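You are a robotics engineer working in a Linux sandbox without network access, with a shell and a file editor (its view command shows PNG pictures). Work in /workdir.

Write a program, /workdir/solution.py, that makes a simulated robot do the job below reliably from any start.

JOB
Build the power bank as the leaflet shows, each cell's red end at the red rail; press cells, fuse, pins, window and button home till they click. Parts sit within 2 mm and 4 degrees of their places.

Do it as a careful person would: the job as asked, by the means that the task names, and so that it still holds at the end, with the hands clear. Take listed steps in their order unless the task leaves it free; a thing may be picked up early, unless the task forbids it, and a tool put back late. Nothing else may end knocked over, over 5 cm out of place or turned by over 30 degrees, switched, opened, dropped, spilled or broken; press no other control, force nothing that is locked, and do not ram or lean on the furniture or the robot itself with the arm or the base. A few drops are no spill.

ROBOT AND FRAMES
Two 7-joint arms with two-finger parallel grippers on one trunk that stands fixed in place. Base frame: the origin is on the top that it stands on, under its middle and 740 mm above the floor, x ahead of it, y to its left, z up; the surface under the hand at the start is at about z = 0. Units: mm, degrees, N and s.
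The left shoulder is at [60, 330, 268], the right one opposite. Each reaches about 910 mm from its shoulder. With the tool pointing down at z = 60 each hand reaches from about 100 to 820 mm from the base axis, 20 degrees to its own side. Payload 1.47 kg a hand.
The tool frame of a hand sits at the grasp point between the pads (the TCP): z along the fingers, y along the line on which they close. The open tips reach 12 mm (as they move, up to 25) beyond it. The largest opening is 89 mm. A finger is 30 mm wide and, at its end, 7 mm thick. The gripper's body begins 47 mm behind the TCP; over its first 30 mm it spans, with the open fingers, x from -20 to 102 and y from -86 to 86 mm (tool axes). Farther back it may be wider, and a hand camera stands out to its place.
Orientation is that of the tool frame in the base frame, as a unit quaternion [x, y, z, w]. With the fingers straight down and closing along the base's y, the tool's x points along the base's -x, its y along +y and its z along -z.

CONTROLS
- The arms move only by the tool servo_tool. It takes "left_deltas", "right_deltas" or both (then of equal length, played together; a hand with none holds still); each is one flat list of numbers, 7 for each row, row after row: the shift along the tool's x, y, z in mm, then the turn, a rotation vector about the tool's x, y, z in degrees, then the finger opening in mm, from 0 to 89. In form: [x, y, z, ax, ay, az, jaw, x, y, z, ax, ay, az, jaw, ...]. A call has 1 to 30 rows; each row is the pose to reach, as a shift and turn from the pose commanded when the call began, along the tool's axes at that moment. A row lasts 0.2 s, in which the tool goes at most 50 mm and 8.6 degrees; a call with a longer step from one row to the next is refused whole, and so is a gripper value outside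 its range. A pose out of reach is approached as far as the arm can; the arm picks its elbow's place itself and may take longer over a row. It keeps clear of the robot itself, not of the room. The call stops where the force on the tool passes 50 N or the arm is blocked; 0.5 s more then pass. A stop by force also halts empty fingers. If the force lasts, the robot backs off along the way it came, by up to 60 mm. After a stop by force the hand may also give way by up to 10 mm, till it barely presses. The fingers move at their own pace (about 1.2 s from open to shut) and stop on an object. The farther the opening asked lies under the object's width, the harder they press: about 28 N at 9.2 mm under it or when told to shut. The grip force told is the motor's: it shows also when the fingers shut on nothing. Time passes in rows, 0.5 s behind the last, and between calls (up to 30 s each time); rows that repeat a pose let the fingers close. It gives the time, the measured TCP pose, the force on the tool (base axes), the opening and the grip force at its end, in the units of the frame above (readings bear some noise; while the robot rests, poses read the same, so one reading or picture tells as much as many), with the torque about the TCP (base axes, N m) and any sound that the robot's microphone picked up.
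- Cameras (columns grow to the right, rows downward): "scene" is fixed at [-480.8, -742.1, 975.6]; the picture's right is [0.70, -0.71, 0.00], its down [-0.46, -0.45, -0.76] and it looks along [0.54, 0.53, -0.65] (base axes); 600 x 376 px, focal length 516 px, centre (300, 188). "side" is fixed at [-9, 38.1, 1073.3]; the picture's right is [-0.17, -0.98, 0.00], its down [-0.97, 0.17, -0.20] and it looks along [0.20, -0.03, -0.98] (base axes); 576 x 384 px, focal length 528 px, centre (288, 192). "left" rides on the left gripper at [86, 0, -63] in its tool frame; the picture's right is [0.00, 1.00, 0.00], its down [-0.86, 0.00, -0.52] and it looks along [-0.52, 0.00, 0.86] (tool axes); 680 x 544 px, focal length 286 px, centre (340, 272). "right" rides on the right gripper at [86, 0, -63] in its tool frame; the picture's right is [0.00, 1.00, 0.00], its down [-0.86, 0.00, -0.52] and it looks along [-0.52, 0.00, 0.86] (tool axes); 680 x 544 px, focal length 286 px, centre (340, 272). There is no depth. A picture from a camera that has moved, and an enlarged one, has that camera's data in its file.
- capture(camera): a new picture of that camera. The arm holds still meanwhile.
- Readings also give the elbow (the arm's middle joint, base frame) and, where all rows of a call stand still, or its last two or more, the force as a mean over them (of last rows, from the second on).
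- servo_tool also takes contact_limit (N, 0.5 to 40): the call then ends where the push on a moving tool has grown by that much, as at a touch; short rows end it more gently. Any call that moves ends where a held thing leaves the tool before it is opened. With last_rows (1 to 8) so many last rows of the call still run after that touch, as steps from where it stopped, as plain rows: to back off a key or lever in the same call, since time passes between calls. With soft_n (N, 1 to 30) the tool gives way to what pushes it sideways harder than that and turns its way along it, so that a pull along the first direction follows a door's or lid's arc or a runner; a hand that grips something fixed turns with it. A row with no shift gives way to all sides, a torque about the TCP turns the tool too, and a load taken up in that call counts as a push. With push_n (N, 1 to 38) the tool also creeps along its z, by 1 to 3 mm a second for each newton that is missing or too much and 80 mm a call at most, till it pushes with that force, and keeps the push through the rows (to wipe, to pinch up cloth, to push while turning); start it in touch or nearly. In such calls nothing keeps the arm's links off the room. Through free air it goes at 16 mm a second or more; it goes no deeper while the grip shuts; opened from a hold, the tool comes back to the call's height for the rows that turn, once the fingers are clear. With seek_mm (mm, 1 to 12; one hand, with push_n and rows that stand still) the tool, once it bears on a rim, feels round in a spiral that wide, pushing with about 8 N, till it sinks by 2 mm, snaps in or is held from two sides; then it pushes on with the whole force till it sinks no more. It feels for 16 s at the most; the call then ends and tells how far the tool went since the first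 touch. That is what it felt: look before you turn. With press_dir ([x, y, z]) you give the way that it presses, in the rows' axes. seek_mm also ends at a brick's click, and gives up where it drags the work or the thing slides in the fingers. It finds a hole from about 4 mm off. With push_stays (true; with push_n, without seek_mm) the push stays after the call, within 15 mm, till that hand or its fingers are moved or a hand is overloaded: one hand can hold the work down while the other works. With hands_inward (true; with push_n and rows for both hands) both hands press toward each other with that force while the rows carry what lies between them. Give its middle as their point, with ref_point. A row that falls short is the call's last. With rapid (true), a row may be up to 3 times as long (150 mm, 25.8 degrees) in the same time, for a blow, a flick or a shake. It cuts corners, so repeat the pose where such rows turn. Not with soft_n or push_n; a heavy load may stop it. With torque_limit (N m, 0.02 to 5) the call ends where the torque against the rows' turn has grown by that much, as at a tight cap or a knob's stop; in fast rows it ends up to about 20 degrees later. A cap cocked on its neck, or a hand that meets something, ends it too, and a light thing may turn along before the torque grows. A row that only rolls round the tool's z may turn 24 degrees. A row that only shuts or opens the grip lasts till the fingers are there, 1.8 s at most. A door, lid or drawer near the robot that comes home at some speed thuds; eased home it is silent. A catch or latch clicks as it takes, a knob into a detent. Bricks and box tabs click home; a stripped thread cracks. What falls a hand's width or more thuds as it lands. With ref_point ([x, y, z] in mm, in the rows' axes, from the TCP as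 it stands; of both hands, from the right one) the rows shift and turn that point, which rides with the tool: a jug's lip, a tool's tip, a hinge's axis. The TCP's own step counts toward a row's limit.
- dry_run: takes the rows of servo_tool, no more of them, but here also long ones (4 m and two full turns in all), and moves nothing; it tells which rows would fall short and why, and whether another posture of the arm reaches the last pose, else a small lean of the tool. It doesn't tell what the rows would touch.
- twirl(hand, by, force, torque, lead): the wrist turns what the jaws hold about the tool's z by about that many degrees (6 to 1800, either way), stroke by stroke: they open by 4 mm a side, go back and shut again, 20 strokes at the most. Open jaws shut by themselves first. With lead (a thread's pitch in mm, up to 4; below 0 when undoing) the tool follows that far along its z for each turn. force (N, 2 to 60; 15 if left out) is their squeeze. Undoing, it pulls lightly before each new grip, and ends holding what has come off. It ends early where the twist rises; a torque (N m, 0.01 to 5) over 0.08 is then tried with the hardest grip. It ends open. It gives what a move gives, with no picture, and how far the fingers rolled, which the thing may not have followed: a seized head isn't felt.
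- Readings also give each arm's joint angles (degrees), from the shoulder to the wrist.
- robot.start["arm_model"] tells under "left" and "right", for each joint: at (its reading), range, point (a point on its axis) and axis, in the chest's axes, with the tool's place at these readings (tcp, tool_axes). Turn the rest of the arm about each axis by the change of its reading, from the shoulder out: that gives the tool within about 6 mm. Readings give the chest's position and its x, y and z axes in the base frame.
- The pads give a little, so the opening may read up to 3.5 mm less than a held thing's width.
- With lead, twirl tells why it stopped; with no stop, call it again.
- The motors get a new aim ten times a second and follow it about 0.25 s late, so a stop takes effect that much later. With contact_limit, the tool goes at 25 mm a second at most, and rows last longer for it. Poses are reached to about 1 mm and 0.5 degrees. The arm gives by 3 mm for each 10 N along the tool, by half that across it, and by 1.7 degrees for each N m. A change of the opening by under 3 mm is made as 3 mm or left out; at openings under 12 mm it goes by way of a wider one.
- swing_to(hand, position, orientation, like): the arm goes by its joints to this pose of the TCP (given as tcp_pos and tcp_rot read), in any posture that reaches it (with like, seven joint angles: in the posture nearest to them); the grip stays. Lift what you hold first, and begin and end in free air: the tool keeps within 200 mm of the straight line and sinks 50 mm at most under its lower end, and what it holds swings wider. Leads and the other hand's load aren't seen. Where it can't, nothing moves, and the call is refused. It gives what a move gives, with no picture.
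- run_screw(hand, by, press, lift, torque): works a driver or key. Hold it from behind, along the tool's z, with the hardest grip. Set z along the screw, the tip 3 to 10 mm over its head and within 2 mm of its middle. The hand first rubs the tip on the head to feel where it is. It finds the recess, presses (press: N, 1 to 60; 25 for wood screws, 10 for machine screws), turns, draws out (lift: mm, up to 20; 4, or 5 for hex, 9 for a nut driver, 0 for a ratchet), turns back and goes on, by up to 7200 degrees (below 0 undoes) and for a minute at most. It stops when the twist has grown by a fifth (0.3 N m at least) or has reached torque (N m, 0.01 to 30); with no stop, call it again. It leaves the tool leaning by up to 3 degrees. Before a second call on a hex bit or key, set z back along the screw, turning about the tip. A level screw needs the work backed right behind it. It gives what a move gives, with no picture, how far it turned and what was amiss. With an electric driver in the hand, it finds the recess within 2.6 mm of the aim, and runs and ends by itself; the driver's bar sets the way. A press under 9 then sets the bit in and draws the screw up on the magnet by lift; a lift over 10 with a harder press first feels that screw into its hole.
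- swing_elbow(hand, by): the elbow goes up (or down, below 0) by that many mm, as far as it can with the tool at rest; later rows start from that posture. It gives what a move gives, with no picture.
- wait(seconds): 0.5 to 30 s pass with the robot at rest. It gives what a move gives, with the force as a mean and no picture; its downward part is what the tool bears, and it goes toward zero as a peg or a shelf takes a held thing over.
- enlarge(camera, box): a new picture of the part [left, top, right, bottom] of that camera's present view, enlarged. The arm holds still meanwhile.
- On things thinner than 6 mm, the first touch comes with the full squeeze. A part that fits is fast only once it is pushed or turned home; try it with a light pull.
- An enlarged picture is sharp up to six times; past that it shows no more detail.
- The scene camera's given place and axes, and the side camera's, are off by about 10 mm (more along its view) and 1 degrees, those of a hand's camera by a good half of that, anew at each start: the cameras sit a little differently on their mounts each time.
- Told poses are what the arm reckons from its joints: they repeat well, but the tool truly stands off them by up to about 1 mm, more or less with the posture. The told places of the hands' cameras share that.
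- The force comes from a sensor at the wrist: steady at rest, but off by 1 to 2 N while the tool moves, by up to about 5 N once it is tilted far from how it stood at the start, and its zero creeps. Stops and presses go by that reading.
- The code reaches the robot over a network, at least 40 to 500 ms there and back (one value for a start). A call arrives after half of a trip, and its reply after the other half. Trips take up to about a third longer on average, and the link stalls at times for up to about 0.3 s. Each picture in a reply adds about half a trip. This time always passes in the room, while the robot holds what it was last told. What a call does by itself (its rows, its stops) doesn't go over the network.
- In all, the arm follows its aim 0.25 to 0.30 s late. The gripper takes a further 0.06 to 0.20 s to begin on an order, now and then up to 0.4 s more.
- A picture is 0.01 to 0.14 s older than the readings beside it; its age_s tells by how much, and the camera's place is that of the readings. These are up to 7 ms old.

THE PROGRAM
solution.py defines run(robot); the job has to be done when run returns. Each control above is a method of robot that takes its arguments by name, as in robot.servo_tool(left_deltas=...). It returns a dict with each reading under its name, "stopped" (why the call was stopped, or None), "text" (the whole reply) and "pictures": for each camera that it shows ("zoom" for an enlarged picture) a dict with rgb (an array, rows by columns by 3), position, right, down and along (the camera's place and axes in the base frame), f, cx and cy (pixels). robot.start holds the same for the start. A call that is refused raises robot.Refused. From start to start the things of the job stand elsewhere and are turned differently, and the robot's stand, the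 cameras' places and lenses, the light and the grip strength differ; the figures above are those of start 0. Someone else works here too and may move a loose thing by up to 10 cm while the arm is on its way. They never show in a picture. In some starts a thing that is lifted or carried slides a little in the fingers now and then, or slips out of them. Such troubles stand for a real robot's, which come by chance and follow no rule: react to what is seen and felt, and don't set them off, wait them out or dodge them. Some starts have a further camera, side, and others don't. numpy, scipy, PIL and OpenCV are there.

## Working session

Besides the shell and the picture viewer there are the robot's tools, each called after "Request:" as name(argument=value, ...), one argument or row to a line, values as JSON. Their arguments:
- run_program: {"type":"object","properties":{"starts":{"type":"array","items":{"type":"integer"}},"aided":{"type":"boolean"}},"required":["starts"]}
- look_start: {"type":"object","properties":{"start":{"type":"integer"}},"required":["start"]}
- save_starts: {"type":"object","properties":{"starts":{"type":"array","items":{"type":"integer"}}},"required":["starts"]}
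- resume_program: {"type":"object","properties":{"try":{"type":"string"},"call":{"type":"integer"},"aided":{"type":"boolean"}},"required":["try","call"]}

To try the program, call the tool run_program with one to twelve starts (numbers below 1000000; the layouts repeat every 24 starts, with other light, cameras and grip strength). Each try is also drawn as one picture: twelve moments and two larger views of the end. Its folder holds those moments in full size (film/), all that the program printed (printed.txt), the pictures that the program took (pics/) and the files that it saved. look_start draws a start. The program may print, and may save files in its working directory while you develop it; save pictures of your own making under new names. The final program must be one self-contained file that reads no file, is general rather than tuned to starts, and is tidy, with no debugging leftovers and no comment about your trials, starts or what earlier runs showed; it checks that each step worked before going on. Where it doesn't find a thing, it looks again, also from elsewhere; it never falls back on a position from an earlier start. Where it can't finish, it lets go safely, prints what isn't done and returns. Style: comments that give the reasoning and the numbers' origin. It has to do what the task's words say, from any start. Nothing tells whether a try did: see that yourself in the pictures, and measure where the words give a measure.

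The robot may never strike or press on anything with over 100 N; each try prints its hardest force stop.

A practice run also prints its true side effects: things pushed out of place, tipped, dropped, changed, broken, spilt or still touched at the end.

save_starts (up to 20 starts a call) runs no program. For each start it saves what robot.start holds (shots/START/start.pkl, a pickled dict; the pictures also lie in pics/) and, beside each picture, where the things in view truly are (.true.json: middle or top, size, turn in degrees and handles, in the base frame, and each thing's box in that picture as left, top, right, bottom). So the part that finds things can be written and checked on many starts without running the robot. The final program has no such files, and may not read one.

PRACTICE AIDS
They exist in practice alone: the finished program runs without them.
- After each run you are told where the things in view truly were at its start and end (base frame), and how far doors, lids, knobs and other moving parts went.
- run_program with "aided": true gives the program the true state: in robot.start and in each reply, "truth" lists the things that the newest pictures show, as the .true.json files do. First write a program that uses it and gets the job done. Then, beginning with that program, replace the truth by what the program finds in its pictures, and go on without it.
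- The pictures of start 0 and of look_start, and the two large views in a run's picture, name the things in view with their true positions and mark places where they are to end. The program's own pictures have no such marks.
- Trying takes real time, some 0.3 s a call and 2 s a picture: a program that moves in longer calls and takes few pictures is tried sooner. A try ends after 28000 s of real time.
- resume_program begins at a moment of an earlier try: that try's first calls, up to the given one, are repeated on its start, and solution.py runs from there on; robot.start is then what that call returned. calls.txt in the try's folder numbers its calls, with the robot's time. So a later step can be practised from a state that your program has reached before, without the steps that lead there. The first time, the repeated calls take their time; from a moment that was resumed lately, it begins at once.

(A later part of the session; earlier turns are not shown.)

```bash
cd /workdir; cat dev/kin.py dev/vis.py dev/arm.py
```

```text
import contextlib
import functools
from collections import namedtuple

import numpy as np
import cv2
from scipy.spatial.transform import Rotation

EX, EY, EZ = np.eye(3)


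def unit(v):
    v = np.asarray(v, float)
    return v / np.maximum(np.linalg.norm(v, axis=-1, keepdims=True), 1e-12)


def turn(axis, degrees):
    return Rotation.from_rotvec(unit(axis) * np.radians(degrees)).as_matrix()


def pose(R=None, p=(0, 0, 0)):
    T = np.eye(4)
    if R is not None:
        T[:3, :3] = R
    T[:3, 3] = p
    return T


def shift(x=0.0, y=0.0, z=0.0):
    return pose(None, (x, y, z))


def spin(axis, degrees):
    return pose(turn(axis, degrees))


def inv(T):
    return pose(T[:3, :3].T, -T[:3, :3].T @ T[:3, 3])


def apply(T, points):
    return np.asarray(points, float) @ T[:3, :3].T + T[:3, 3]


def around(points, margin):
    """The points, each moved by this margin to all six sides."""
    return np.vstack([points + d for d in margin * np.vstack([np.eye(3), -np.eye(3)])])


def frame(x, z, p=(0, 0, 0)):
    """The pose with that z axis and an x axis as near to x as can be."""
    z = unit(z)
    y = unit(np.cross(z, x))
    return pose(np.column_stack([np.cross(y, z), y, z]), p)


def down(yaw=0.0, tilt=0.0):
    """Tool axes with the fingers down. At yaw 0 the camera is on the robot's side; a tilt above 0 raises it."""
    return turn(EZ, yaw) @ np.diag([-1.0, 1.0, -1.0]) @ turn(EY, tilt)


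def between(A, B, share):
    """The pose that far along the straight way from A to B."""
    twist = Rotation.from_matrix(A[:3, :3].T @ B[:3, :3]).as_rotvec()
    return pose(A[:3, :3] @ Rotation.from_rotvec(twist * share).as_matrix(), A[:3, 3] + (B[:3, 3] - A[:3, 3]) * share)


def distance(A, B):
    return float(np.linalg.norm(A[:3, 3] - B[:3, 3]))


def angle_between(Ra, Rb):
    return np.degrees(np.arccos(np.clip((np.trace(Ra[:3, :3].T @ Rb[:3, :3]) - 1) / 2, -1, 1)))


class Chain:
    """One arm's kinematics from robot.start['arm_model'], for many postures at once."""

    def __init__(self, start, name):
        model = start['arm_model'][name]
        chest = np.array(start['chest position'], float)
        self.side = 1.0 if name == 'left' else -1.0
        self.at = np.array(model['at'], float)
        self.low, self.high = np.array(model['range'], float).T
        self.points = np.array(model['point'], float) + chest
        self.axes = unit(model['axis'])
        self.tcp = np.array(model['tcp'], float) + chest
        self.tool = Rotation.from_matrix(np.array(model['tool_axes'], float).T).as_matrix()
        self.skew = np.array([np.cross(np.eye(3), a) for a in self.axes])

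    def forward(self, Q):
        Q = np.atleast_2d(Q)
        angle = np.radians(Q - self.at)
        R = np.tile(np.eye(3), (len(Q), 1, 1))
        t = np.zeros((len(Q), 3))
        P, A = np.empty((2, len(Q), 7, 3))
        for i in range(7):
            P[:, i], A[:, i] = R @ self.points[i] + t, R @ self.axes[i]
            K, a = self.skew[i], angle[:, i, None, None]
            R = R @ (np.eye(3) + np.sin(a) * K + (1 - np.cos(a)) * (K @ K))
            t = P[:, i] - R @ self.points[i]
        return P, A, R @ self.tcp + t, R @ self.tool

    def pose_of(self, q):
        _, _, p, R = self.forward(q)
        return pose(R[0], p[0])

    def solve(self, T, seeds, rounds=40, margin=4.0):
        """Damped least squares from each seed; returns the postures and which of them reach T (one pose or one each)."""
        Q = np.array(np.atleast_2d(seeds), float)
        T = np.broadcast_to(T, (len(Q), 4, 4))
        for _ in range(rounds):
            P, A, p, R = self.forward(Q)
            twist = Rotation.from_matrix(T[:, :3, :3] @ R.transpose(0, 2, 1)).as_rotvec()
            error = np.hstack([T[:, :3, 3] - p, 200 * twist])       # 200 mm weigh as much as a radian
            size = np.linalg.norm(error, axis=1)
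            if size.max() < 0.3:
                break
            J = np.concatenate([np.cross(A, p[:, None] - P), 200 * A], axis=2).transpose(0, 2, 1)
            for _ in range(2):                                      # a joint at its limit is left out
                step = (J.transpose(0, 2, 1) @ np.linalg.solve(J @ J.transpose(0, 2, 1) + 60 * np.eye(6), error[..., None]))[..., 0]
                held = ((Q <= self.low + margin) & (step < 0)) | ((Q >= self.high - margin) & (step > 0))
                if not held.any():
                    break
                J = J * ~held[:, None, :]
            step = np.degrees(step)
            step *= np.minimum(1, 25 / np.maximum(np.abs(step).max(axis=1, keepdims=True), 1e-9))
            Q = np.clip(Q + step, self.low + margin, self.high - margin)
        return Q, size < 1.0

    def spheres(self, Q, gap=89.0, load=()):
        """Centres (postures, spheres, 3) and radii of spheres that cover the arm and its load, and each one's link."""
        P, A, p, R = self.forward(Q)
        shoulder, elbow, wrist, flange = P[:, 1], P[:, 3], P[:, 4], P[:, 6]
        up = unit(P[:, 2] - shoulder)
        fore = A[:, 4] * np.sign(np.sum(A[:, 4] * (wrist - elbow), axis=1, keepdims=True))
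        knee = wrist - 342.5 * fore
        s2, s4, s6 = -self.side * A[:, 1], self.side * A[:, 3], self.side * A[:, 5]
        x, y, z = R[:, :, 0], R[:, :, 1], R[:, :, 2]
        wide = 22 + gap / 2
        links = [(0, shoulder * (1, 1, 0.1), shoulder * (1, 1, 0.1), 62, 1),
                 (0, shoulder * (1, 1, 0.26), shoulder, 52, 5),
                 (1, shoulder + 50 * s2, shoulder + 100 * s2, 50, 2),
                 (1, shoulder + 100 * s2 + 45 * up, shoulder + 90 * s2 + 100 * up, 52, 2),
                 (2, shoulder + 45 * s2 + 130 * up, shoulder + 160 * up, 48, 2),
                 (2, shoulder + 210 * up, P[:, 2], 47, 3),
                 (3, elbow, elbow + 90 * s4, 45, 3),
                 (3, (elbow + knee) / 2 + 90 * s4 + 25 * fore, knee + 85 * s4 + 85 * fore, 45, 3),
                 (4, knee + 40 * s4 + 105 * fore, knee + 115 * fore, 46, 2),
                 (4, knee + 150 * fore, knee + 190 * fore, 44, 2),
                 (5, wrist + 45 * s6 - 115 * fore, wrist + 85 * s6 - 60 * fore, 32, 2),
                 (5, wrist + 75 * s6, wrist - 10 * s6, 43, 3),
                 (6, (wrist + flange) / 2 - 50 * z, flange - 125 * z, 44, 2),
                 (6, flange - 85 * z, flange, 43, 3),
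                 (7, p - 115 * z, p - 90 * z, 42, 2),
                 (7, p - 100 * z - 35 * x, p - 100 * z + 55 * x, 24, 2),
                 (7, p - 63 * z + 86 * x, p - 63 * z + 86 * x, 24, 1),
                 (7, p - 55 * z - wide * y, p - 55 * z + wide * y, 24, 3),
                 (8, p - 20 * z - (wide - 10) * y, p - 20 * z + (wide - 10) * y, 22, 2),
                 (8, p + 8 * z - (wide - 18) * y, p + 8 * z + (wide - 18) * y, 17, 2)]
        links += [(8, p + R @ centre, p + R @ centre, radius, 1) for centre, radius in load]
        centres, radii, link = [], [], []
        for k, a, b, r, n in links:
            for t in np.linspace(0, 1, n):
                centres.append(a + (b - a) * t)
                radii.append(r)
                link.append(k)
        return np.stack(centres, axis=1), np.array(radii, float), np.array(link)
#IMPORTS
from kin import *
#END
from scipy.spatial import ConvexHull


class Solid:
    """A convex piece of a thing, with its colour. Only pieces with a colour lend their outline to a fit. An edge
    counts by its length, up to longest mm."""

    def __init__(self, points, colour=None, weight=1.0, longest=np.inf):
        hull = ConvexHull(points)
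        self.points, self.colour, self.weight, self.longest = hull.points[hull.vertices], colour, weight, longest
        _, first, face = np.unique(np.round(hull.equations, 4) + 0.0, axis=0, return_index=True, return_inverse=True)
        self.planes, face = hull.equations[first], face.ravel()
        edges = [(*np.delete(hull.simplices[i], k), face[i], face[j]) for i, around in enumerate(hull.neighbors)
                 for k, j in enumerate(around) if face[i] < face[j]]
        edges = np.array(edges)
        self.ends, self.sides = hull.points[edges[:, :2]], edges[:, 2:]
        self.low, self.high = self.points.min(axis=0), self.points.max(axis=0)
        self.middle = (self.low + self.high) / 2
        self.radius = np.linalg.norm(self.points - self.middle, axis=1).max()

    def outline(self, eye, spacing):
        """Points on the outline as seen from the eye, and the edges' directions there."""
        facing = self.planes[:, :3] @ eye + self.planes[:, 3] > 0
        ends = self.ends[facing[self.sides[:, 0]] != facing[self.sides[:, 1]]]
        way = ends[:, 1] - ends[:, 0]
        if not len(way):
            return np.empty((2, 0, 3))
        length = np.linalg.norm(way, axis=1)
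        n, share = int(np.clip(length.sum() / spacing, 12, 160)), np.minimum(length, self.longest)
        reach = np.cumsum(share)
        at = (np.arange(n) + 0.5) * reach[-1] / n
        k = np.searchsorted(reach, at)
        return ends[k, 1] - way[k] * ((reach[k] - at) / share[k])[:, None], unit(way[k])

    def placed(self, T, weight=1.0):
        return Solid(apply(T, self.points), self.colour, self.weight * weight, self.longest)

    def entry(self, eye, rays):
        """How far along each ray (in its lengths) it enters this piece; inf where it passes by."""
        rate = rays @ self.planes[:, :3].T
        at = -(self.planes[:, :3] @ eye + self.planes[:, 3]) / np.where(np.abs(rate) < 1e-9, 1e-9, rate)
        enter, leave = np.where(rate < -1e-9, at, 0).max(axis=1), np.where(rate >= -1e-9, at, np.inf).min(axis=1)
        return np.where(enter < leave, enter, np.inf)


def gaps(points, things, most):
    """For sets of points (sets, points, 3): how near each set comes to each piece of these (solids, pose) that any
    comes nearer than most. Below 0 is inside."""
    found = [np.full(len(points), float(most))]
    low, high = points.min(axis=0), points.max(axis=0)
    centres, spread = (low + high) / 2, np.linalg.norm(high - low, axis=1, keepdims=True) / 2
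    for solids, T in things:
        local = apply(inv(T), centres)[:, None]
        outside = np.maximum(np.maximum([s.low for s in solids] - local, local - [s.high for s in solids]), 0)
        near = np.linalg.norm(outside, axis=2) < spread + 1.5 * most
        for k in np.nonzero(near.any(axis=0))[0]:
            planes = (solids[k].planes @ inv(T)).astype(np.float32)
            these = points[:, near[:, k]].astype(np.float32).reshape(-1, 3)
            gap = (planes[:, :3] @ these.T + planes[:, 3:]).max(axis=0).reshape(len(points), -1).min(axis=1)
            found.append(np.minimum(gap, most))
    return np.array(found)


def box(x, y, z, colour=None, bevel=0.0, corner=0.0, weight=1.0, longest=np.inf):
    """A box between these bounds; bevel cuts all its edges, corner rounds the upright ones."""
    middle, half = np.mean([x, y, z], axis=1), np.abs(np.diff([x, y, z])[:, 0]) / 2
    signs = np.array([(a, b, c) for a in (-1, 1) for b in (-1, 1) for c in (-1, 1)])
    if corner:
        cuts = [(corner - (corner - b) * np.cos(a), corner - (corner - b) * np.sin(a), bevel - b)
                for a in np.linspace(0, np.pi / 2, 4) for b in {0.0, bevel}]
    else:
        cuts = bevel * (1 - np.eye(3))
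    return Solid(np.vstack([middle + signs * (half - cut) for cut in cuts]), colour, weight, longest)


def rod(radius, z, colour=None, bevels=(0, 0), at=(0, 0), weight=1.0):
    """An upright cylinder, with these bevels at its foot and its top."""
    a = np.arange(24) * np.pi / 12
    ring = np.column_stack([np.cos(a), np.sin(a)]) * 1.004          # the polygon's mean radius is then the circle's
    levels = {(radius - bevels[0], z[0]), (radius, z[0] + bevels[0]), (radius, z[1] - bevels[1]), (radius - bevels[1], z[1])}
    return Solid(np.vstack([np.column_stack([at + r * ring, np.full(24, h)]) for r, h in levels]), colour, weight)


def band(value, low, high, soft):
    return np.clip(np.minimum(value - low, high - value) / soft + 0.5, 0, 1)


# Hue (degrees), saturation and brightness of each colour; the bounds lie midway between the things' own colours.
COLOURS = {'red': ((-20, 13), (0.5, 2), (0.1, 2)), 'orange': ((14, 32), (0.52, 2), (0.12, 2)),
           'yellow': ((34, 64), (0.5, 2), (0.2, 2)), 'green': ((138, 175), (0.46, 2), (0.12, 2)),
           'pcb': ((95, 165), (0.33, 2), (0.06, 0.5)), 'blue': ((188, 228), (0.16, 2), (0.22, 2)),
           'white': ((-99, 400), (-1, 0.27), (0.36, 2)), 'grey': ((-99, 400), (-1, 0.22), (-1, 0.52)),
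           'black': ((-99, 400), (-1, 2), (-1, 0.24)), 'metal': ((-99, 400), (-1, 0.25), (0.25, 2)),
           'glass': ((-99, 400), (-1, 2), (-1, 0.31))}


class Picture:
    """A picture with the true pose of its camera (x right, y down, z along the view) and what hides things in it."""

    def __init__(self, shot, camera, screens=()):
        self.rgb = shot['rgb']
        self.f, self.centre = shot['f'], np.array([shot['cx'], shot['cy']]) - 0.5     # pixel (0, 0) has its middle at 0.5
        self.T, self.screens = camera, list(screens)
        self.size = np.array(self.rgb.shape[1::-1])
        # the square root evens out the edges in the shade and those in the light; whole numbers save memory
        self.smooth = cv2.GaussianBlur((np.sqrt(np.arange(256) / 255 + 0.01) * 65000).astype(np.uint16)[self.rgb], (0, 0), 0.7)
        self.maps = {}

    def like(self, colour):
        """How like that colour each pixel is, from 0 to 255."""
        if colour not in self.maps:
            planes = cv2.split(cv2.cvtColor(cv2.GaussianBlur(self.rgb, (0, 0), 0.6), cv2.COLOR_RGB2HSV_FULL))
            level = np.arange(256) / 256
            scales = ((level * 360 + 30) % 360 - 30, level, level)
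            like = np.full(self.rgb.shape[:2], 255, np.uint8) if colour != 'white' else 255 - self.like('blue')    # trays in the glare
            for plane, scale, bounds, soft in zip(planes, scales, COLOURS[colour], (5, 0.1, 0.1)):
                like = cv2.multiply(like, cv2.LUT(plane, (255 * band(scale, *bounds, soft)).astype(np.uint8)), scale=1 / 255)
            self.maps[colour] = like
        return self.maps[colour]

    @property
    def eye(self):
        return self.T[:3, 3]

    def project(self, points):
        c = apply(inv(self.T), points)
        return self.centre + self.f * c[..., :2] / np.maximum(c[..., 2:], 1.0)

    def rays(self, pixels):
        d = (np.asarray(pixels, float) - self.centre) / self.f
        return np.concatenate([d, np.ones(d.shape[:-1] + (1,))], axis=-1) @ self.T[:3, :3].T

    def on_level(self, pixels, z):
        d = self.rays(pixels)
        return self.eye + d * ((z - self.eye[2]) / np.minimum(d[..., 2], -1e-6))[..., None]

    def inside(self, pixels, margin=0.0):
        return np.all((pixels >= margin) & (pixels <= self.size - 1 - margin), axis=-1)

    def scale(self, point):
        """Pixels for a mm at this point."""
        return self.f / max(apply(inv(self.T), point)[2], 1.0)


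def sample(image, pixels):
< truncated lines 317-666 >
....., 0])) * np.sign(A[0, 6] @ R[0, :, 2])
        return Q.reshape(-1, 7)

    def postures(self, options, tries=16, start=None, **how):
        """For several runs of poses: the postures at a run's first pose from which the tool can be servoed through the
        rest, best first, as (costs, which run, postures). start: the posture that the arm comes from."""
        options = np.asarray(options)
        start = self.q if start is None else start
        run = np.repeat(np.arange(len(options)), tries)
        seeds = self.seeds(options[:, -1], tries)
        seeds[::tries] = start
        Q, ok = self.chain.solve(options[run, -1], seeds, rounds=25, margin=7)
        Q, run, cost = Q[ok], run[ok], np.zeros(ok.sum())
        for k in reversed(range(options.shape[1])):
            if len(Q):
                before = Q
                Q, ok = self.chain.solve(options[run, k], Q, rounds=15)
                cost = np.maximum(cost, self.strain(Q, **how))
                ok &= (np.abs(Q - before).max(axis=1) < 45) & np.isfinite(cost)
                Q, run, cost = Q[ok], run[ok], cost[ok]
        cost = cost + np.abs(Q - start) @ (1, 1, 0.7, 1, 0.6, 0.6, 0.25) / 6
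        order = np.argsort(cost)
        return cost[order], run[order], Q[order]

    def swingable(self, Q):
        """Whether swing_to will keep to each posture: it looks for another where the hand is high, a joint is near its
        end, the wrist is nearly straight, or the upper arm is upright, leans far out or far back under an open elbow."""
        Q = np.atleast_2d(Q)
        slack = np.minimum(Q - self.chain.low, self.chain.high - Q).min(axis=1)
        return ((self.chain.forward(Q)[2][:, 2] < 390) & (slack > 15) & (Q[:, 5] > 25) & (np.abs(np.abs(Q[:, 1]) - 50) < 40)
                & (Q[:, 1] > np.minimum(-55, 89 - Q[:, 3])))

    def strays(self, q):
        """The posture and those that swing_to may take for it: it moves the elbow's circle by up to 8 degrees."""
        P, A, p, _ = self.chain.forward(q)
        idle = np.linalg.svd(np.hstack([np.cross(A[0], p - P[0]), 200 * A[0]]).T)[2][-1]
        return q + np.outer((0, -8, 8), idle / np.abs(idle).max())

    def free(self, a, b, floor=CLUTTER_TOP + 8):
        """Whether a swing from a to b has room. A start that is tighter than asked may be left, but not made tighter."""
        t = np.linspace(0, np.abs(b - a).max(), int(np.abs(b - a).max() / 4) + 2)
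        for end, need in zip(self.strays(b), (14, 5, 5)):
            room = self.clearance(np.linspace(a, end, len(t)), floor)
            if (room < np.minimum(need, room[0] - 2 + 0.1 * t)).any():
                return False
        return self.stations(a, b) is not None

    def stations(self, a, b):
        """Where to halt on the joint-straight way from a to b so that the tool stays near a straight line in between,
        as swing_to asks; None if a halt would fall on a posture that it doesn't keep to."""
        Q = np.linspace(a, b, 25)
        p, fit_to_halt, at, halts = self.chain.forward(Q)[2], self.swingable(Q), 0, []
        while at < 24:
            at = next((k for k in range(24, at, -1) if fit_to_halt[k] and to_segment(p[at:k + 1], p[at], p[k]).max() < 150
                       and p[at:k + 1, 2].min() > min(p[at, 2], p[k, 2]) - 30
                       and all(np.abs(Q[[at, k]] - ends).max() > 0.3 * np.ptp(ends, axis=0).max() for ends in self.refused)), None)
            if at is None:
                return None
            halts.append(Q[at])
        return halts

    def route(self, goal):
        """Postures to go through, joint-straight, from here to the goal: two trees of random steps grown till they meet."""
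        start = self.q
        if self.free(start, goal):
            return [goal]
        trees = [[(start, None)], [(goal, None)]]
        for k in range(900):
            grown, facing = trees[k % 2], trees[1 - k % 2]
            aim = start + (goal - start) * self.random.random() + self.random.normal(0, 8 + k / 8, 7)
            i = int(np.argmin([np.linalg.norm(q - aim) for q, _ in grown]))
            q = grown[i][0] + (aim - grown[i][0]) * min(1, 60 / np.linalg.norm(aim - grown[i][0]))
            if not self.swingable(q)[0] or self.clearance(q, CLUTTER_TOP + 8)[0] < 14 or not self.free(grown[i][0], q):
                continue
            grown.append((q, i))
            j = int(np.argmin([np.linalg.norm(p - q) for p, _ in facing]))
            if not self.free(*(q, facing[j][0])[::1 if k % 2 == 0 else -1]):
                continue
            halves = []
            for tree, i in zip(trees, (len(grown) - 1, j) if k % 2 == 0 else (j, len(grown) - 1)):
                halves.append([])
                while i is not None:
                    halves[-1].append(tree[i][0])
                    i = tree[i][1]
            path, short = halves[0][::-1] + halves[1], []
            while len(path) > 1:
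                i = next((i for i in range(len(path) - 1, 1, -1) if self.free(path[0], path[i])), 1)
                path = path[i:]
                short.append(path[0])
            return short
        return None

    def swing(self, q):
        """Swing to q; whether the arm got to that very posture."""
        aim = self.chain.pose_of(q)
        self.parked = False
        q0 = self.q  #DEV
        try:
            reply = self.rig.call('swing_to', hand=self.name, position=aim[:3, 3].tolist(),
                                  orientation=Rotation.from_matrix(aim[:3, :3]).as_quat().tolist(), like=q.tolist())
        except Refusal:
            print('SWING REFUSED', self.name, q0.round(1).tolist(), q.round(1).tolist(), self.other.q.tolist(), self.jaw, self.other.jaw)  #DEV
            self.refused.append(np.array([self.q, q]))
            return False
        self.aim = self.T
        SWINGS.append((self.name, q0, q, self.q, self.other.q, self.jaw, self.other.jaw))  #DEV
        if np.abs(self.q - q).max() > 8: print('SWING OFF', self.name, np.round(q), self.q - np.round(q))  #DEV
        if reply['stopped']:
            raise Failed(f"the {self.name} arm was stopped: {reply['stopped']}")
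        return np.abs(self.q - q).max() < 10

    def servo(self, poses, jaw=None, bearing=False, **options):
        """Go through these poses. Rows count from the pose last commanded, which is never told: it is reckoned from the
        readings, which scatter round it by 0.3 mm, unless the hand is bearing on something."""
        if jaw is not None:
            self.jaw = float(np.clip(jaw, 0, 89))
        back, rows = inv(self.aim), []
        for T in poses:
            step = back @ T
            rows += [*step[:3, 3], *Rotation.from_matrix(step[:3, :3]).as_rotvec(degrees=True), self.jaw]
        self.parked = self.parked and distance(poses[-1], self.aim) < 1
        reply = self.rig.call('servo_tool', **{self.name + '_deltas': [float(v) for v in rows]}, **options)
        astray = reply['stopped'] or not bearing and (distance(poses[-1], self.T) > 1.2 or angle_between(poses[-1], self.T) > 0.7)
        self.aim = between(poses[-1], self.T, 1 if astray else 0 if bearing else 0.3)
        return reply

    def steps(self, A, B, step):
        n = int(np.clip(np.ceil(max(distance(A, B) / step, angle_between(A, B) / 7)), 1, 30))
        return [between(A, B, k / n) for k in range(1, n + 1)]

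    def line(self, T, jaw=None, step=25.0, **options):
        return self.servo(self.steps(self.aim, T, step), jaw, **options)

    def set_jaw(self, jaw):
        return self.servo([self.aim], jaw, bearing=True)

    def open_wide(self):
        """Open the fingers as far as there is room for them: they hide least from the camera then."""
        need = min(5, self.clearance(self.q)[0] - 1)
        jaw = next((jaw for jaw in (89, 65, 45) if self.clearance(self.q, jaw=jaw)[0] > need), 0)
        if jaw > self.jaw:
            self.set_jaw(jaw)

    def foresee(self, poses, q=None):
        """The postures that servoing through these poses leads to, as far as it gets, and whether it gets through.
        The servo moves the joints as little as it can."""
        Q, A = ([self.q], self.aim) if q is None else ([q], self.chain.pose_of(q))
        for B in poses:
            for T in self.steps(A, B, 30):
                q, ok = self.chain.solve(T, Q[-1], rounds=8)
                if not ok[0] or np.abs(q[0] - Q[-1]).max() > 20:
                    return np.array(Q), False
                Q.append(q[0])
            A = B
        return np.array(Q), True

    def ease(self, q):
        """A posture fit for swinging that the servo links with q by a straight line, or None."""
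        T = self.chain.pose_of(q)
        T = T @ spin(EZ, np.clip(q[6], -150, 150) - q[6])
        for spot, lean in (((330, 150, 200), 0), ((450, 70, 270), 0), ((400, 250, 220), 0), ((260, 60, 200), 0), ((330, 150, 200), 1)):
            axes = T if lean else frame(T[:3, 0] - 0.5 * T[:3, 2] * np.sign(T[2, 0]), -EZ)
            way, _ = self.foresee([pose(axes[:3, :3], np.multiply(spot, (1, self.chain.side, 1)))], q)
            room = self.clearance(way)
            for k in np.nonzero(self.swingable(way) & (np.minimum.accumulate(room) > min(8, room[0] - 2)))[0]:
                if (self.clearance(self.strays(way[k]), CLUTTER_TOP + 8) > (16, 8, 8)).all():
                    return way[k]
        return None

    def lowest(self, T):
        """The height of the lowest point of the fingers and their load, with the tool at T."""
        spheres = [((x, y * (self.span / 2 + 7), tip_reach(self.span)), 0) for x in (-16, 16) for y in (-1, 1)] + self.load
        return min(apply(T, centre)[2] - radius for centre, radius in spheres)

    def glide(self, poses, limit=np.inf, **how):
        """Servo straight to the first of these poses, if all the way through the rest stays under that strain."""
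        way, through = self.foresee(poses)
        strain, room = self.strain(way, **how), self.clearance(way, **how)
        tight = strain >= limit + 30
        leaving = np.logical_and.accumulate(tight & (room > min(room[0] - 3, 8)))          # a tight start may be left
        if not through or strain[-1] >= limit or (tight & ~leaving).any():
            return False
        if distance(self.aim, poses[0]) > 0.5 or angle_between(self.aim, poses[0]) > 0.3:
            if self.line(poses[0], step=30)['stopped']:
                raise Failed(f"the {self.name} arm was stopped on its way: {self.rig.reply['stopped']}")
        return True

    def swing_near(self, q):
        """Swing to q, or to a posture near it from which the servo can go on. False if there is no way."""
        goal, out = self.ease(q), self.ease(self.q)
        if goal is None:
            return False
        if out is not None and not self.free(self.q, goal):
            self.glide([self.chain.pose_of(out)])
        self.refused = []
        for _ in range(6):                                          # after a refusal or another posture: plan anew from there
            path = self.route(goal)
            if path is None:
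                return False
            halts = [halt for a, b in zip([self.q, *path], path) for halt in self.stations(a, b) or [b]]
            if all(self.swing(halt) for halt in halts) or distance(self.T, self.chain.pose_of(goal)) < 10 and not self.refused:
                return True
        return False

    def travel(self, poses, **how):
        """Bring the tool to the first of these poses, in a posture from which it can be servoed through the rest: in a
        straight line where that leaves room, else by the joints."""
        self.rise()
        if self.glide(poses, 25, **how):
            return
        _, _, Q = self.postures([poses], tries=40, **how)
        if len(Q) and self.glide(poses, self.strain(Q[:1], **how)[0] + 25, **how):
            return
        tried = []
        for q in Q:
            if len(tried) < 5 and all(np.abs(q - p).max() > 12 for p in tried):
                tried.append(q)
                if self.swing_near(q) and self.glide(poses, **how):
                    return
        if not self.glide(poses, **how):
            print('NOWAY', self.name, len(Q), len(tried), poses[0][:3, 3], poses[-1][:3, 3])  #DEV
            raise NoWay(f'there is no way for the {self.name} arm')

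    def travel_any(self, runs, **how):
        """Travel to the first of these runs that there is a way to; returns its number."""
        for k, poses in enumerate(runs):
            with contextlib.suppress(NoWay):
                self.travel(poses, **how)
                return k
        raise NoWay(f'there is no way for the {self.name} arm')

    def rise(self, height=CLUTTER_TOP + 12):
        """Lift the hand straight up till it is above everything on the table."""
        missing = height - self.lowest(self.aim)
        if missing > 1:
            self.line(shift(z=missing) @ self.aim)

    def park(self):
        if not self.parked:
            self.rise()
            goal = np.r_[PARKED[self.name][:6], np.clip(self.q[6], -140, 140)]
            if not self.swing_near(goal):
                self.travel([self.chain.pose_of(goal)])
                self.swing_near(goal)
            if np.abs(self.q - goal).max() > 8: print('PARK OFF', self.name, self.q - goal)  #DEV
            self.parked = True


def tip_reach(gap):
    """How far the finger tips reach beyond the TCP: they ride on 55 mm links, and reach 12 mm when wide open."""
    return np.sqrt(55.0 ** 2 - (gap / 2 - 9.035) ** 2) - 30.04


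class Rig:
    """The robot with its two arms and its latest readings."""

    def __init__(self, robot, kind=Arm):
        self.robot, self.reply, self.clicks, self.berth = robot, robot.start, 0, BERTH
        self.left, self.right = self.arms = kind(self, 'left'), kind(self, 'right')
        self.left.other, self.right.other = self.right, self.left

    def call(self, control, **arguments):
        self.calls = getattr(self, 'calls', 0) + 1  #DEV
        try:
            reply = getattr(self.robot, control)(**arguments)
        except self.robot.Refused as refusal:
            raise Refusal(f'{control} was refused: {refusal}') from None
        self.clicks += sum(line.startswith('heard') and ('snap' in line or 'click' in line) for line in reply['text'].splitlines())
        if 'heard' in reply['text'] or reply['stopped'] and 'as was asked' not in reply['stopped']: print('   !!', self.calls, control, [l for l in reply['text'].splitlines() if l.startswith('heard')], reply['stopped'])  #DEV
        if 'would meet' in reply['text']:                           # the robot's own check has held an arm back
            self.berth = min(self.berth + 5, 3 * BERTH)
            print('   !! would meet', self.calls, [(h.name, reply[h.name + '_joint angles'], h.clearance(np.array(reply[h.name + '_joint angles'])).round()) for h in self.arms], self.berth)  #DEV
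        self.truth = reply.get('truth')  #DEV
        if 'left_tcp_pos' in reply:
            self.reply = reply
        return reply
```

```bash
cd /workdir; sed -n 148,372p dev/vis.py
```

```text
def sample(image, pixels):
    """The image's values at these pixels, from 0 to 1."""
    values = cv2.remap(image, pixels.astype(np.float32), None, cv2.INTER_LINEAR, borderMode=cv2.BORDER_REPLICATE)
    return values * np.float32(1 / np.iinfo(image.dtype).max)


def depth_to(things, eye, rays):
    """How far along each ray the nearest of these (solids, pose) lies."""
    t, ways = np.full(len(rays), np.inf), unit(rays)
    for solids, T in things:
        local_eye, local = apply(inv(T), eye), rays @ T[:3, :3]
        offsets = apply(T, [s.middle for s in solids]) - eye
        misses = (offsets ** 2).sum(axis=1)[:, None] - (offsets @ ways.T) ** 2
        near = misses < np.array([[s.radius ** 2] for s in solids])
        for k in np.nonzero(near.any(axis=1))[0]:
            t[near[k]] = np.minimum(t[near[k]], solids[k].entry(local_eye, local[near[k]]))
    return t


def visible_outline(pic, solids, T, spacing, screens=()):
    """The outline points of a thing at pose T that the picture can show: their places, pixels, outward normals, pieces."""
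    eye = apply(inv(T), pic.eye)
    found = [(*s.outline(eye, spacing), k) for k, s in enumerate(solids) if s.colour]
    points, along = (np.vstack([f[i] for f in found]) for i in (0, 1))
    piece = np.concatenate([np.full(len(f[0]), f[2]) for f in found])
    outward = unit(np.cross(along, points - eye))
    outward *= np.sign(np.einsum('ij,ij->i', outward, points - np.array([s.middle for s in solids])[piece]))[:, None]
    world = apply(T, points)
    pixels = pic.project(world)
    normals = pic.project(apply(T, points + 0.1 * along)) - pixels
    normals = unit(normals[:, ::-1] * (1, -1))
    normals *= np.sign(np.einsum('ij,ij->i', normals, pic.project(apply(T, points + 0.1 * outward)) - pixels))[:, None]
    seen = pic.inside(pixels, 3)
    # a ray that passes just outside the outline must get that far; other things must leave room to both sides
    rays = apply(T, points + 0.15 * outward)[seen] - pic.eye
    reach = 1 - 0.6 / np.linalg.norm(rays, axis=1)
    clear = depth_to([(solids, T)], pic.eye, rays) > reach
    others = [*pic.screens, *screens]
    if others:
        rays = np.vstack([apply(T, points + side * outward)[seen] for side in (-0.7, 0.7)]) - pic.eye
        clear &= (depth_to(others, pic.eye, rays) > 1 - 1.5 / np.linalg.norm(rays, axis=1)).reshape(2, -1).all(axis=0)
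    seen[seen] = clear
    return world[seen], pixels[seen], normals[seen], piece[seen]


def find_edges(pic, pixels, normals, reach, inner=None):
    """The best edge along each normal within reach pixels: its offset and its strength.
    inner(pixels) tells how like the piece's own colour the picture is there."""
    n = int(np.ceil(reach)) + 3
    t = np.arange(-n, n + 1.0)
    line = pixels[:, None] + t[None, :, None] * normals[:, None]
    sideways = normals[:, None, ::-1] * (1, -1)
    profile = sum(sample(pic.smooth, line + k * sideways) for k in (-1.2, 0, 1.2)) / 3
    step = np.zeros(line.shape[:2])
    step[:, 1:-1] = np.linalg.norm(profile[:, 2:] - profile[:, :-2], axis=2)
    merit = np.minimum(step, 0.12) + 0.15 * step
    if inner is not None:
        like = np.pad(inner(line), ((0, 0), (4, 4)), mode='edge')
        before = sum(like[:, k:k + len(t)] for k in (0, 1, 2)) / 3
        after = sum(like[:, k:k + len(t)] for k in (6, 7, 8)) / 3
        merit = merit * (0.1 + before) * (1.3 - after)
    merit *= np.exp(-0.5 * (t / reach) ** 2)
    merit[:, 1:-1] *= (step[:, 1:-1] >= step[:, 2:]) & (step[:, 1:-1] >= step[:, :-2])
    best = np.argmax(merit[:, 2:-2], axis=1) + 2
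    rows = np.arange(len(best))
    a, b, c = (step[rows, best + k] for k in (-1, 0, 1))
    offset = t[best] + np.clip(0.5 * (a - c) / np.minimum(a - 2 * b + c, -1e-6), -0.5, 0.5)
    return offset, np.where(merit[rows, best] > 0, b, 0.0)


def moved(T, change):
    """The pose T shifted by change[:3] and turned about its own origin by the rotation vector change[3:], in base axes."""
    return pose(Rotation.from_rotvec(change[3:]).as_matrix() @ T[:3, :3], T[:3, 3] + change[:3])


def edge_rows(pic, world, normals, origin):
    """How each outline point moves along its normal, in pixels, as the thing shifts and turns about the origin."""
    c = apply(inv(pic.T), world)
    g = np.column_stack([normals, -np.einsum('ij,ij->i', normals, c[:, :2]) / c[:, 2]]) * pic.f / c[:, 2:]
    g = g @ pic.T[:3, :3].T
    return np.hstack([g, np.cross(world - origin, g)])


def edge_terms(pic, solids, T, reach, screens=()):
    """Edges near the thing's outline (reach in mm): their rows and offsets in mm, their weights and their pieces."""
    scale = pic.scale(T[:3, 3])
    world, pixels, normals, piece = visible_outline(pic, solids, T, max(0.7, 2.5 / scale), screens)
    offset, strength = np.zeros((2, len(piece)))
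    colours = np.array([s.colour or '' for s in solids])[piece]
    for colour in set(colours):
        these = colours == colour
        inner = (lambda line: sample(pic.like(colour), line)) if colour in COLOURS else None
        offset[these], strength[these] = find_edges(pic, pixels[these], normals[these], max(reach * scale, 1.5), inner)
    weight = np.array([s.weight for s in solids])[piece] * np.clip((strength - 0.015) / 0.06, 0, 1)
    return edge_rows(pic, world, normals, T[:3, 3]) / scale, offset / scale, weight, piece


def stiffness(shifts, turns, axes=np.eye(3)):
    """The information in knowing a pose to within these mm and degrees, along these axes."""
    A = np.kron(np.eye(2), axes[:3, :3])
    return A @ np.diag(1 / np.r_[np.broadcast_to(shifts, 3), np.radians(np.broadcast_to(turns, 3))] ** 2) @ A.T


def offset_of(T, start):
    return np.r_[T[:3, 3] - start[:3, 3], Rotation.from_matrix(T[:3, :3] @ start[:3, :3].T).as_rotvec()]


VIEW_ERROR = stiffness(0.3, 0.05)                                   # how well the arm knows where its camera is


def solve_edges(terms, prior, drift, slack, tolerance):
    """One robust step for the unknowns and for each view's own error. terms: for each view its rows for the unknowns,
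    its rows for its own error, offsets and weights. drift: how far the unknowns are from their prior's middle."""
    step, own = np.zeros(len(prior)), np.zeros_like(slack)
    for width in (2 * tolerance, tolerance, tolerance):
        H, g, kept = prior.copy(), -prior @ drift, []
        for (A, B, offset, weight), before, now in zip(terms, slack, own):
            w = weight / (1 + ((offset - A @ step - B @ now) / width) ** 2) ** 2 / 0.5 ** 2     # 0.5 mm: neighbours err alike
            Aw, Bw = A.T * w, B.T * w
            spread = np.linalg.inv(Bw @ B + VIEW_ERROR)
            pull, link = Bw @ offset - VIEW_ERROR @ before, Aw @ B
            H += Aw @ A - link @ spread @ link.T
            g += Aw @ offset - link @ spread @ pull
            kept.append((spread, pull, link))
        step = np.linalg.solve(H, g)
        own = np.array([spread @ (pull - link.T @ step) for spread, pull, link in kept])
    return step, own


def fit(solids, T, pics, prior, reaches=(3, 2, 1.2, 0.8, 0.8), screens=(), middle=None):
    """The pose near T at which the thing's outline lies on edges in all the pictures, as the arm reckons it from where it
    took the last one, and the share of the outline that does."""
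    middle = T if middle is None else middle
    slack = np.zeros((len(pics), 6))
    for reach in reaches:
        found = [edge_terms(pic, solids, moved(T, d), reach, screens) for pic, d in zip(pics, slack)]
        step, own = solve_edges([(A, A, offset, w) for A, offset, w, _ in found], prior, offset_of(T, middle), slack, reach / 2)
        T, slack = moved(T, step), slack + own
    hits, count = 0.0, 1e-9
    for pic, (A, offset, w, piece), d in zip(pics, found, own):
        hits += np.sum(w * (np.abs(offset - A @ (step + d)) < 0.25 + 0.6 / pic.scale(T[:3, 3])))
        count += sum(solids[k].weight for k in piece)
    return moved(T, slack[-1]), hits / count


def lattice(radius, step, heights=(0,)):
    """Shifts on a level grid, at each of these heights."""
    line = np.arange(-int(radius / step), int(radius / step) + 1) * step
    return np.array([(x, y, z) for x in line for y in line for z in heights], float)


def agreement(pics, solids, T, shifts=np.zeros((1, 3)), blur=1.0, screens=()):
    """For each shift of the thing, how well its outline agrees with the pictures, from 0 to 1: blur mm inside it
    there should be the piece's colour, and as far outside something else."""
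    total, count = np.zeros(len(shifts)), 10.0
    spacing = max(1.5 * blur, sum(s.radius for s in solids if s.colour) / 60)
    for pic in pics:
        world, _, normals, piece = visible_outline(pic, solids, T, spacing, screens)
        colours = np.array([s.colour or '' for s in solids])[piece]
        weight = np.array([s.weight for s in solids])[piece]
        for colour in sorted(set(colours)):
            these = colours == colour
            c = (apply(inv(pic.T), world[these])[:, None] + shifts @ pic.T[:3, :3]).astype(np.float32)
            at = c[..., :2] * (np.float32(pic.f) / c[..., 2:]) + pic.centre.astype(np.float32)
            side = (normals[these, None] * max(blur * pic.scale(T[:3, 3]), 2.2)).astype(np.float32)
            value = np.clip((np.linalg.norm(sample(pic.smooth, at - side) - sample(pic.smooth, at + side), axis=2) - 0.02) / 0.08, 0, 1)
            if colour in COLOURS:
                value *= (0.2 + 0.8 * sample(pic.like(colour), at - side)) * (1 - 0.4 * sample(pic.like(colour), at + side))
            if colour == 'glass':                                   # any shadow is as dark, but has no bright frame
                value *= 0.2 + 0.8 * sample(pic.like('metal'), at + side)
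            total += weight[these] @ (value * pic.inside(at))
        count += weight.sum()
    return total / count


def match(solids, poses, pics, shifts, blur=1.0, screens=()):
    """Each of the poses with the shift that suits it best, as (agreement, pose), the best first."""
    found = []
    for T in poses:
        scores = agreement(pics, solids, T, shifts, blur, screens)
        found.append((scores.max(), shift(*shifts[scores.argmax()]) @ T))
    return sorted(found, key=lambda f: -f[0])


def uncovered(pic, things, margin=2.5):
    """1 where the picture shows none of these things and none of its own screens, else 0."""
    mask = np.ones(pic.rgb.shape[:2], np.uint8)
    for solids, T in (*things, *pic.screens):
        for solid in solids:
            points = apply(T, solid.points)
            if apply(inv(pic.T), points)[:, 2].min() > 5:
                hull = cv2.convexHull(np.clip(pic.project(points), -1e4, 1e4).round().astype(np.int32))
                cv2.fillConvexPoly(mask, hull, 0)
                cv2.polylines(mask, [hull], True, 0, int(2 * margin * pic.f / pic.eye[2]) + 1)
    return mask


TABLE_X, TABLE_Y = np.arange(20, 480, dtype=np.float32), np.arange(-480, 500, dtype=np.float32)    # where parts may be


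def from_above(pic, image, z):
    """The image as a map of the table at height z, a pixel for each mm; 0 where it shows nothing."""
    lens = np.array([[pic.f, 0, pic.centre[0]], [0, pic.f, pic.centre[1]], [0, 0, 1]])
    H = lens @ pic.T[:3, :3].T @ np.column_stack([EX, EY, (TABLE_X[0], TABLE_Y[0], z) - pic.eye])
    ahead = H[2, 0] * (TABLE_X - TABLE_X[0]) + H[2, 1] * (TABLE_Y - TABLE_Y[0])[:, None] + H[2, 2] > 0
    return ahead * cv2.warpPerspective(image, H, (len(TABLE_X), len(TABLE_Y)), flags=cv2.INTER_LINEAR | cv2.WARP_INVERSE_MAP)


def patches(pics, colour, z, known=(), thin=1):
    """The patches of a colour that the known things don't explain, as if they lay at height z: each one's middle,
    length and direction in degrees. What is thinner than thin mm is left out. The pictures are taken together, as the
    fingers hide a part of each, and then one by one, as glare bleaches colours in some."""
    votes, found = [], []
    for pic in pics:
        x, y, height = pic.eye.astype(np.float32)
        steep = 1 / (1 + ((TABLE_X - x) ** 2 + (TABLE_Y[:, None] - y) ** 2) / height ** 2) ** 3
        like = from_above(pic, pic.like(colour) * uncovered(pic, known), z)
        votes.append(steep * from_above(pic, uncovered(pic, ()), z) * (like - np.float32(115)))
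    for vote in (sum(votes), *votes):
        mask = cv2.morphologyEx((vote > 0).astype(np.uint8), cv2.MORPH_OPEN, cv2.getStructuringElement(cv2.MORPH_ELLIPSE, (thin, thin)))
        for contour in cv2.findContours(mask, cv2.RETR_LIST, cv2.CHAIN_APPROX_SIMPLE)[0]:
            if cv2.contourArea(contour, True) < 0:                  # an outer border, not that of a hole
                (x, y), size, angle = cv2.minAreaRect(contour)
                found.append((np.array([TABLE_X[0] + x, TABLE_Y[0] + y, z], float), max(size) + 1, angle + 90 * (size[1] > size[0])))
    return found
```

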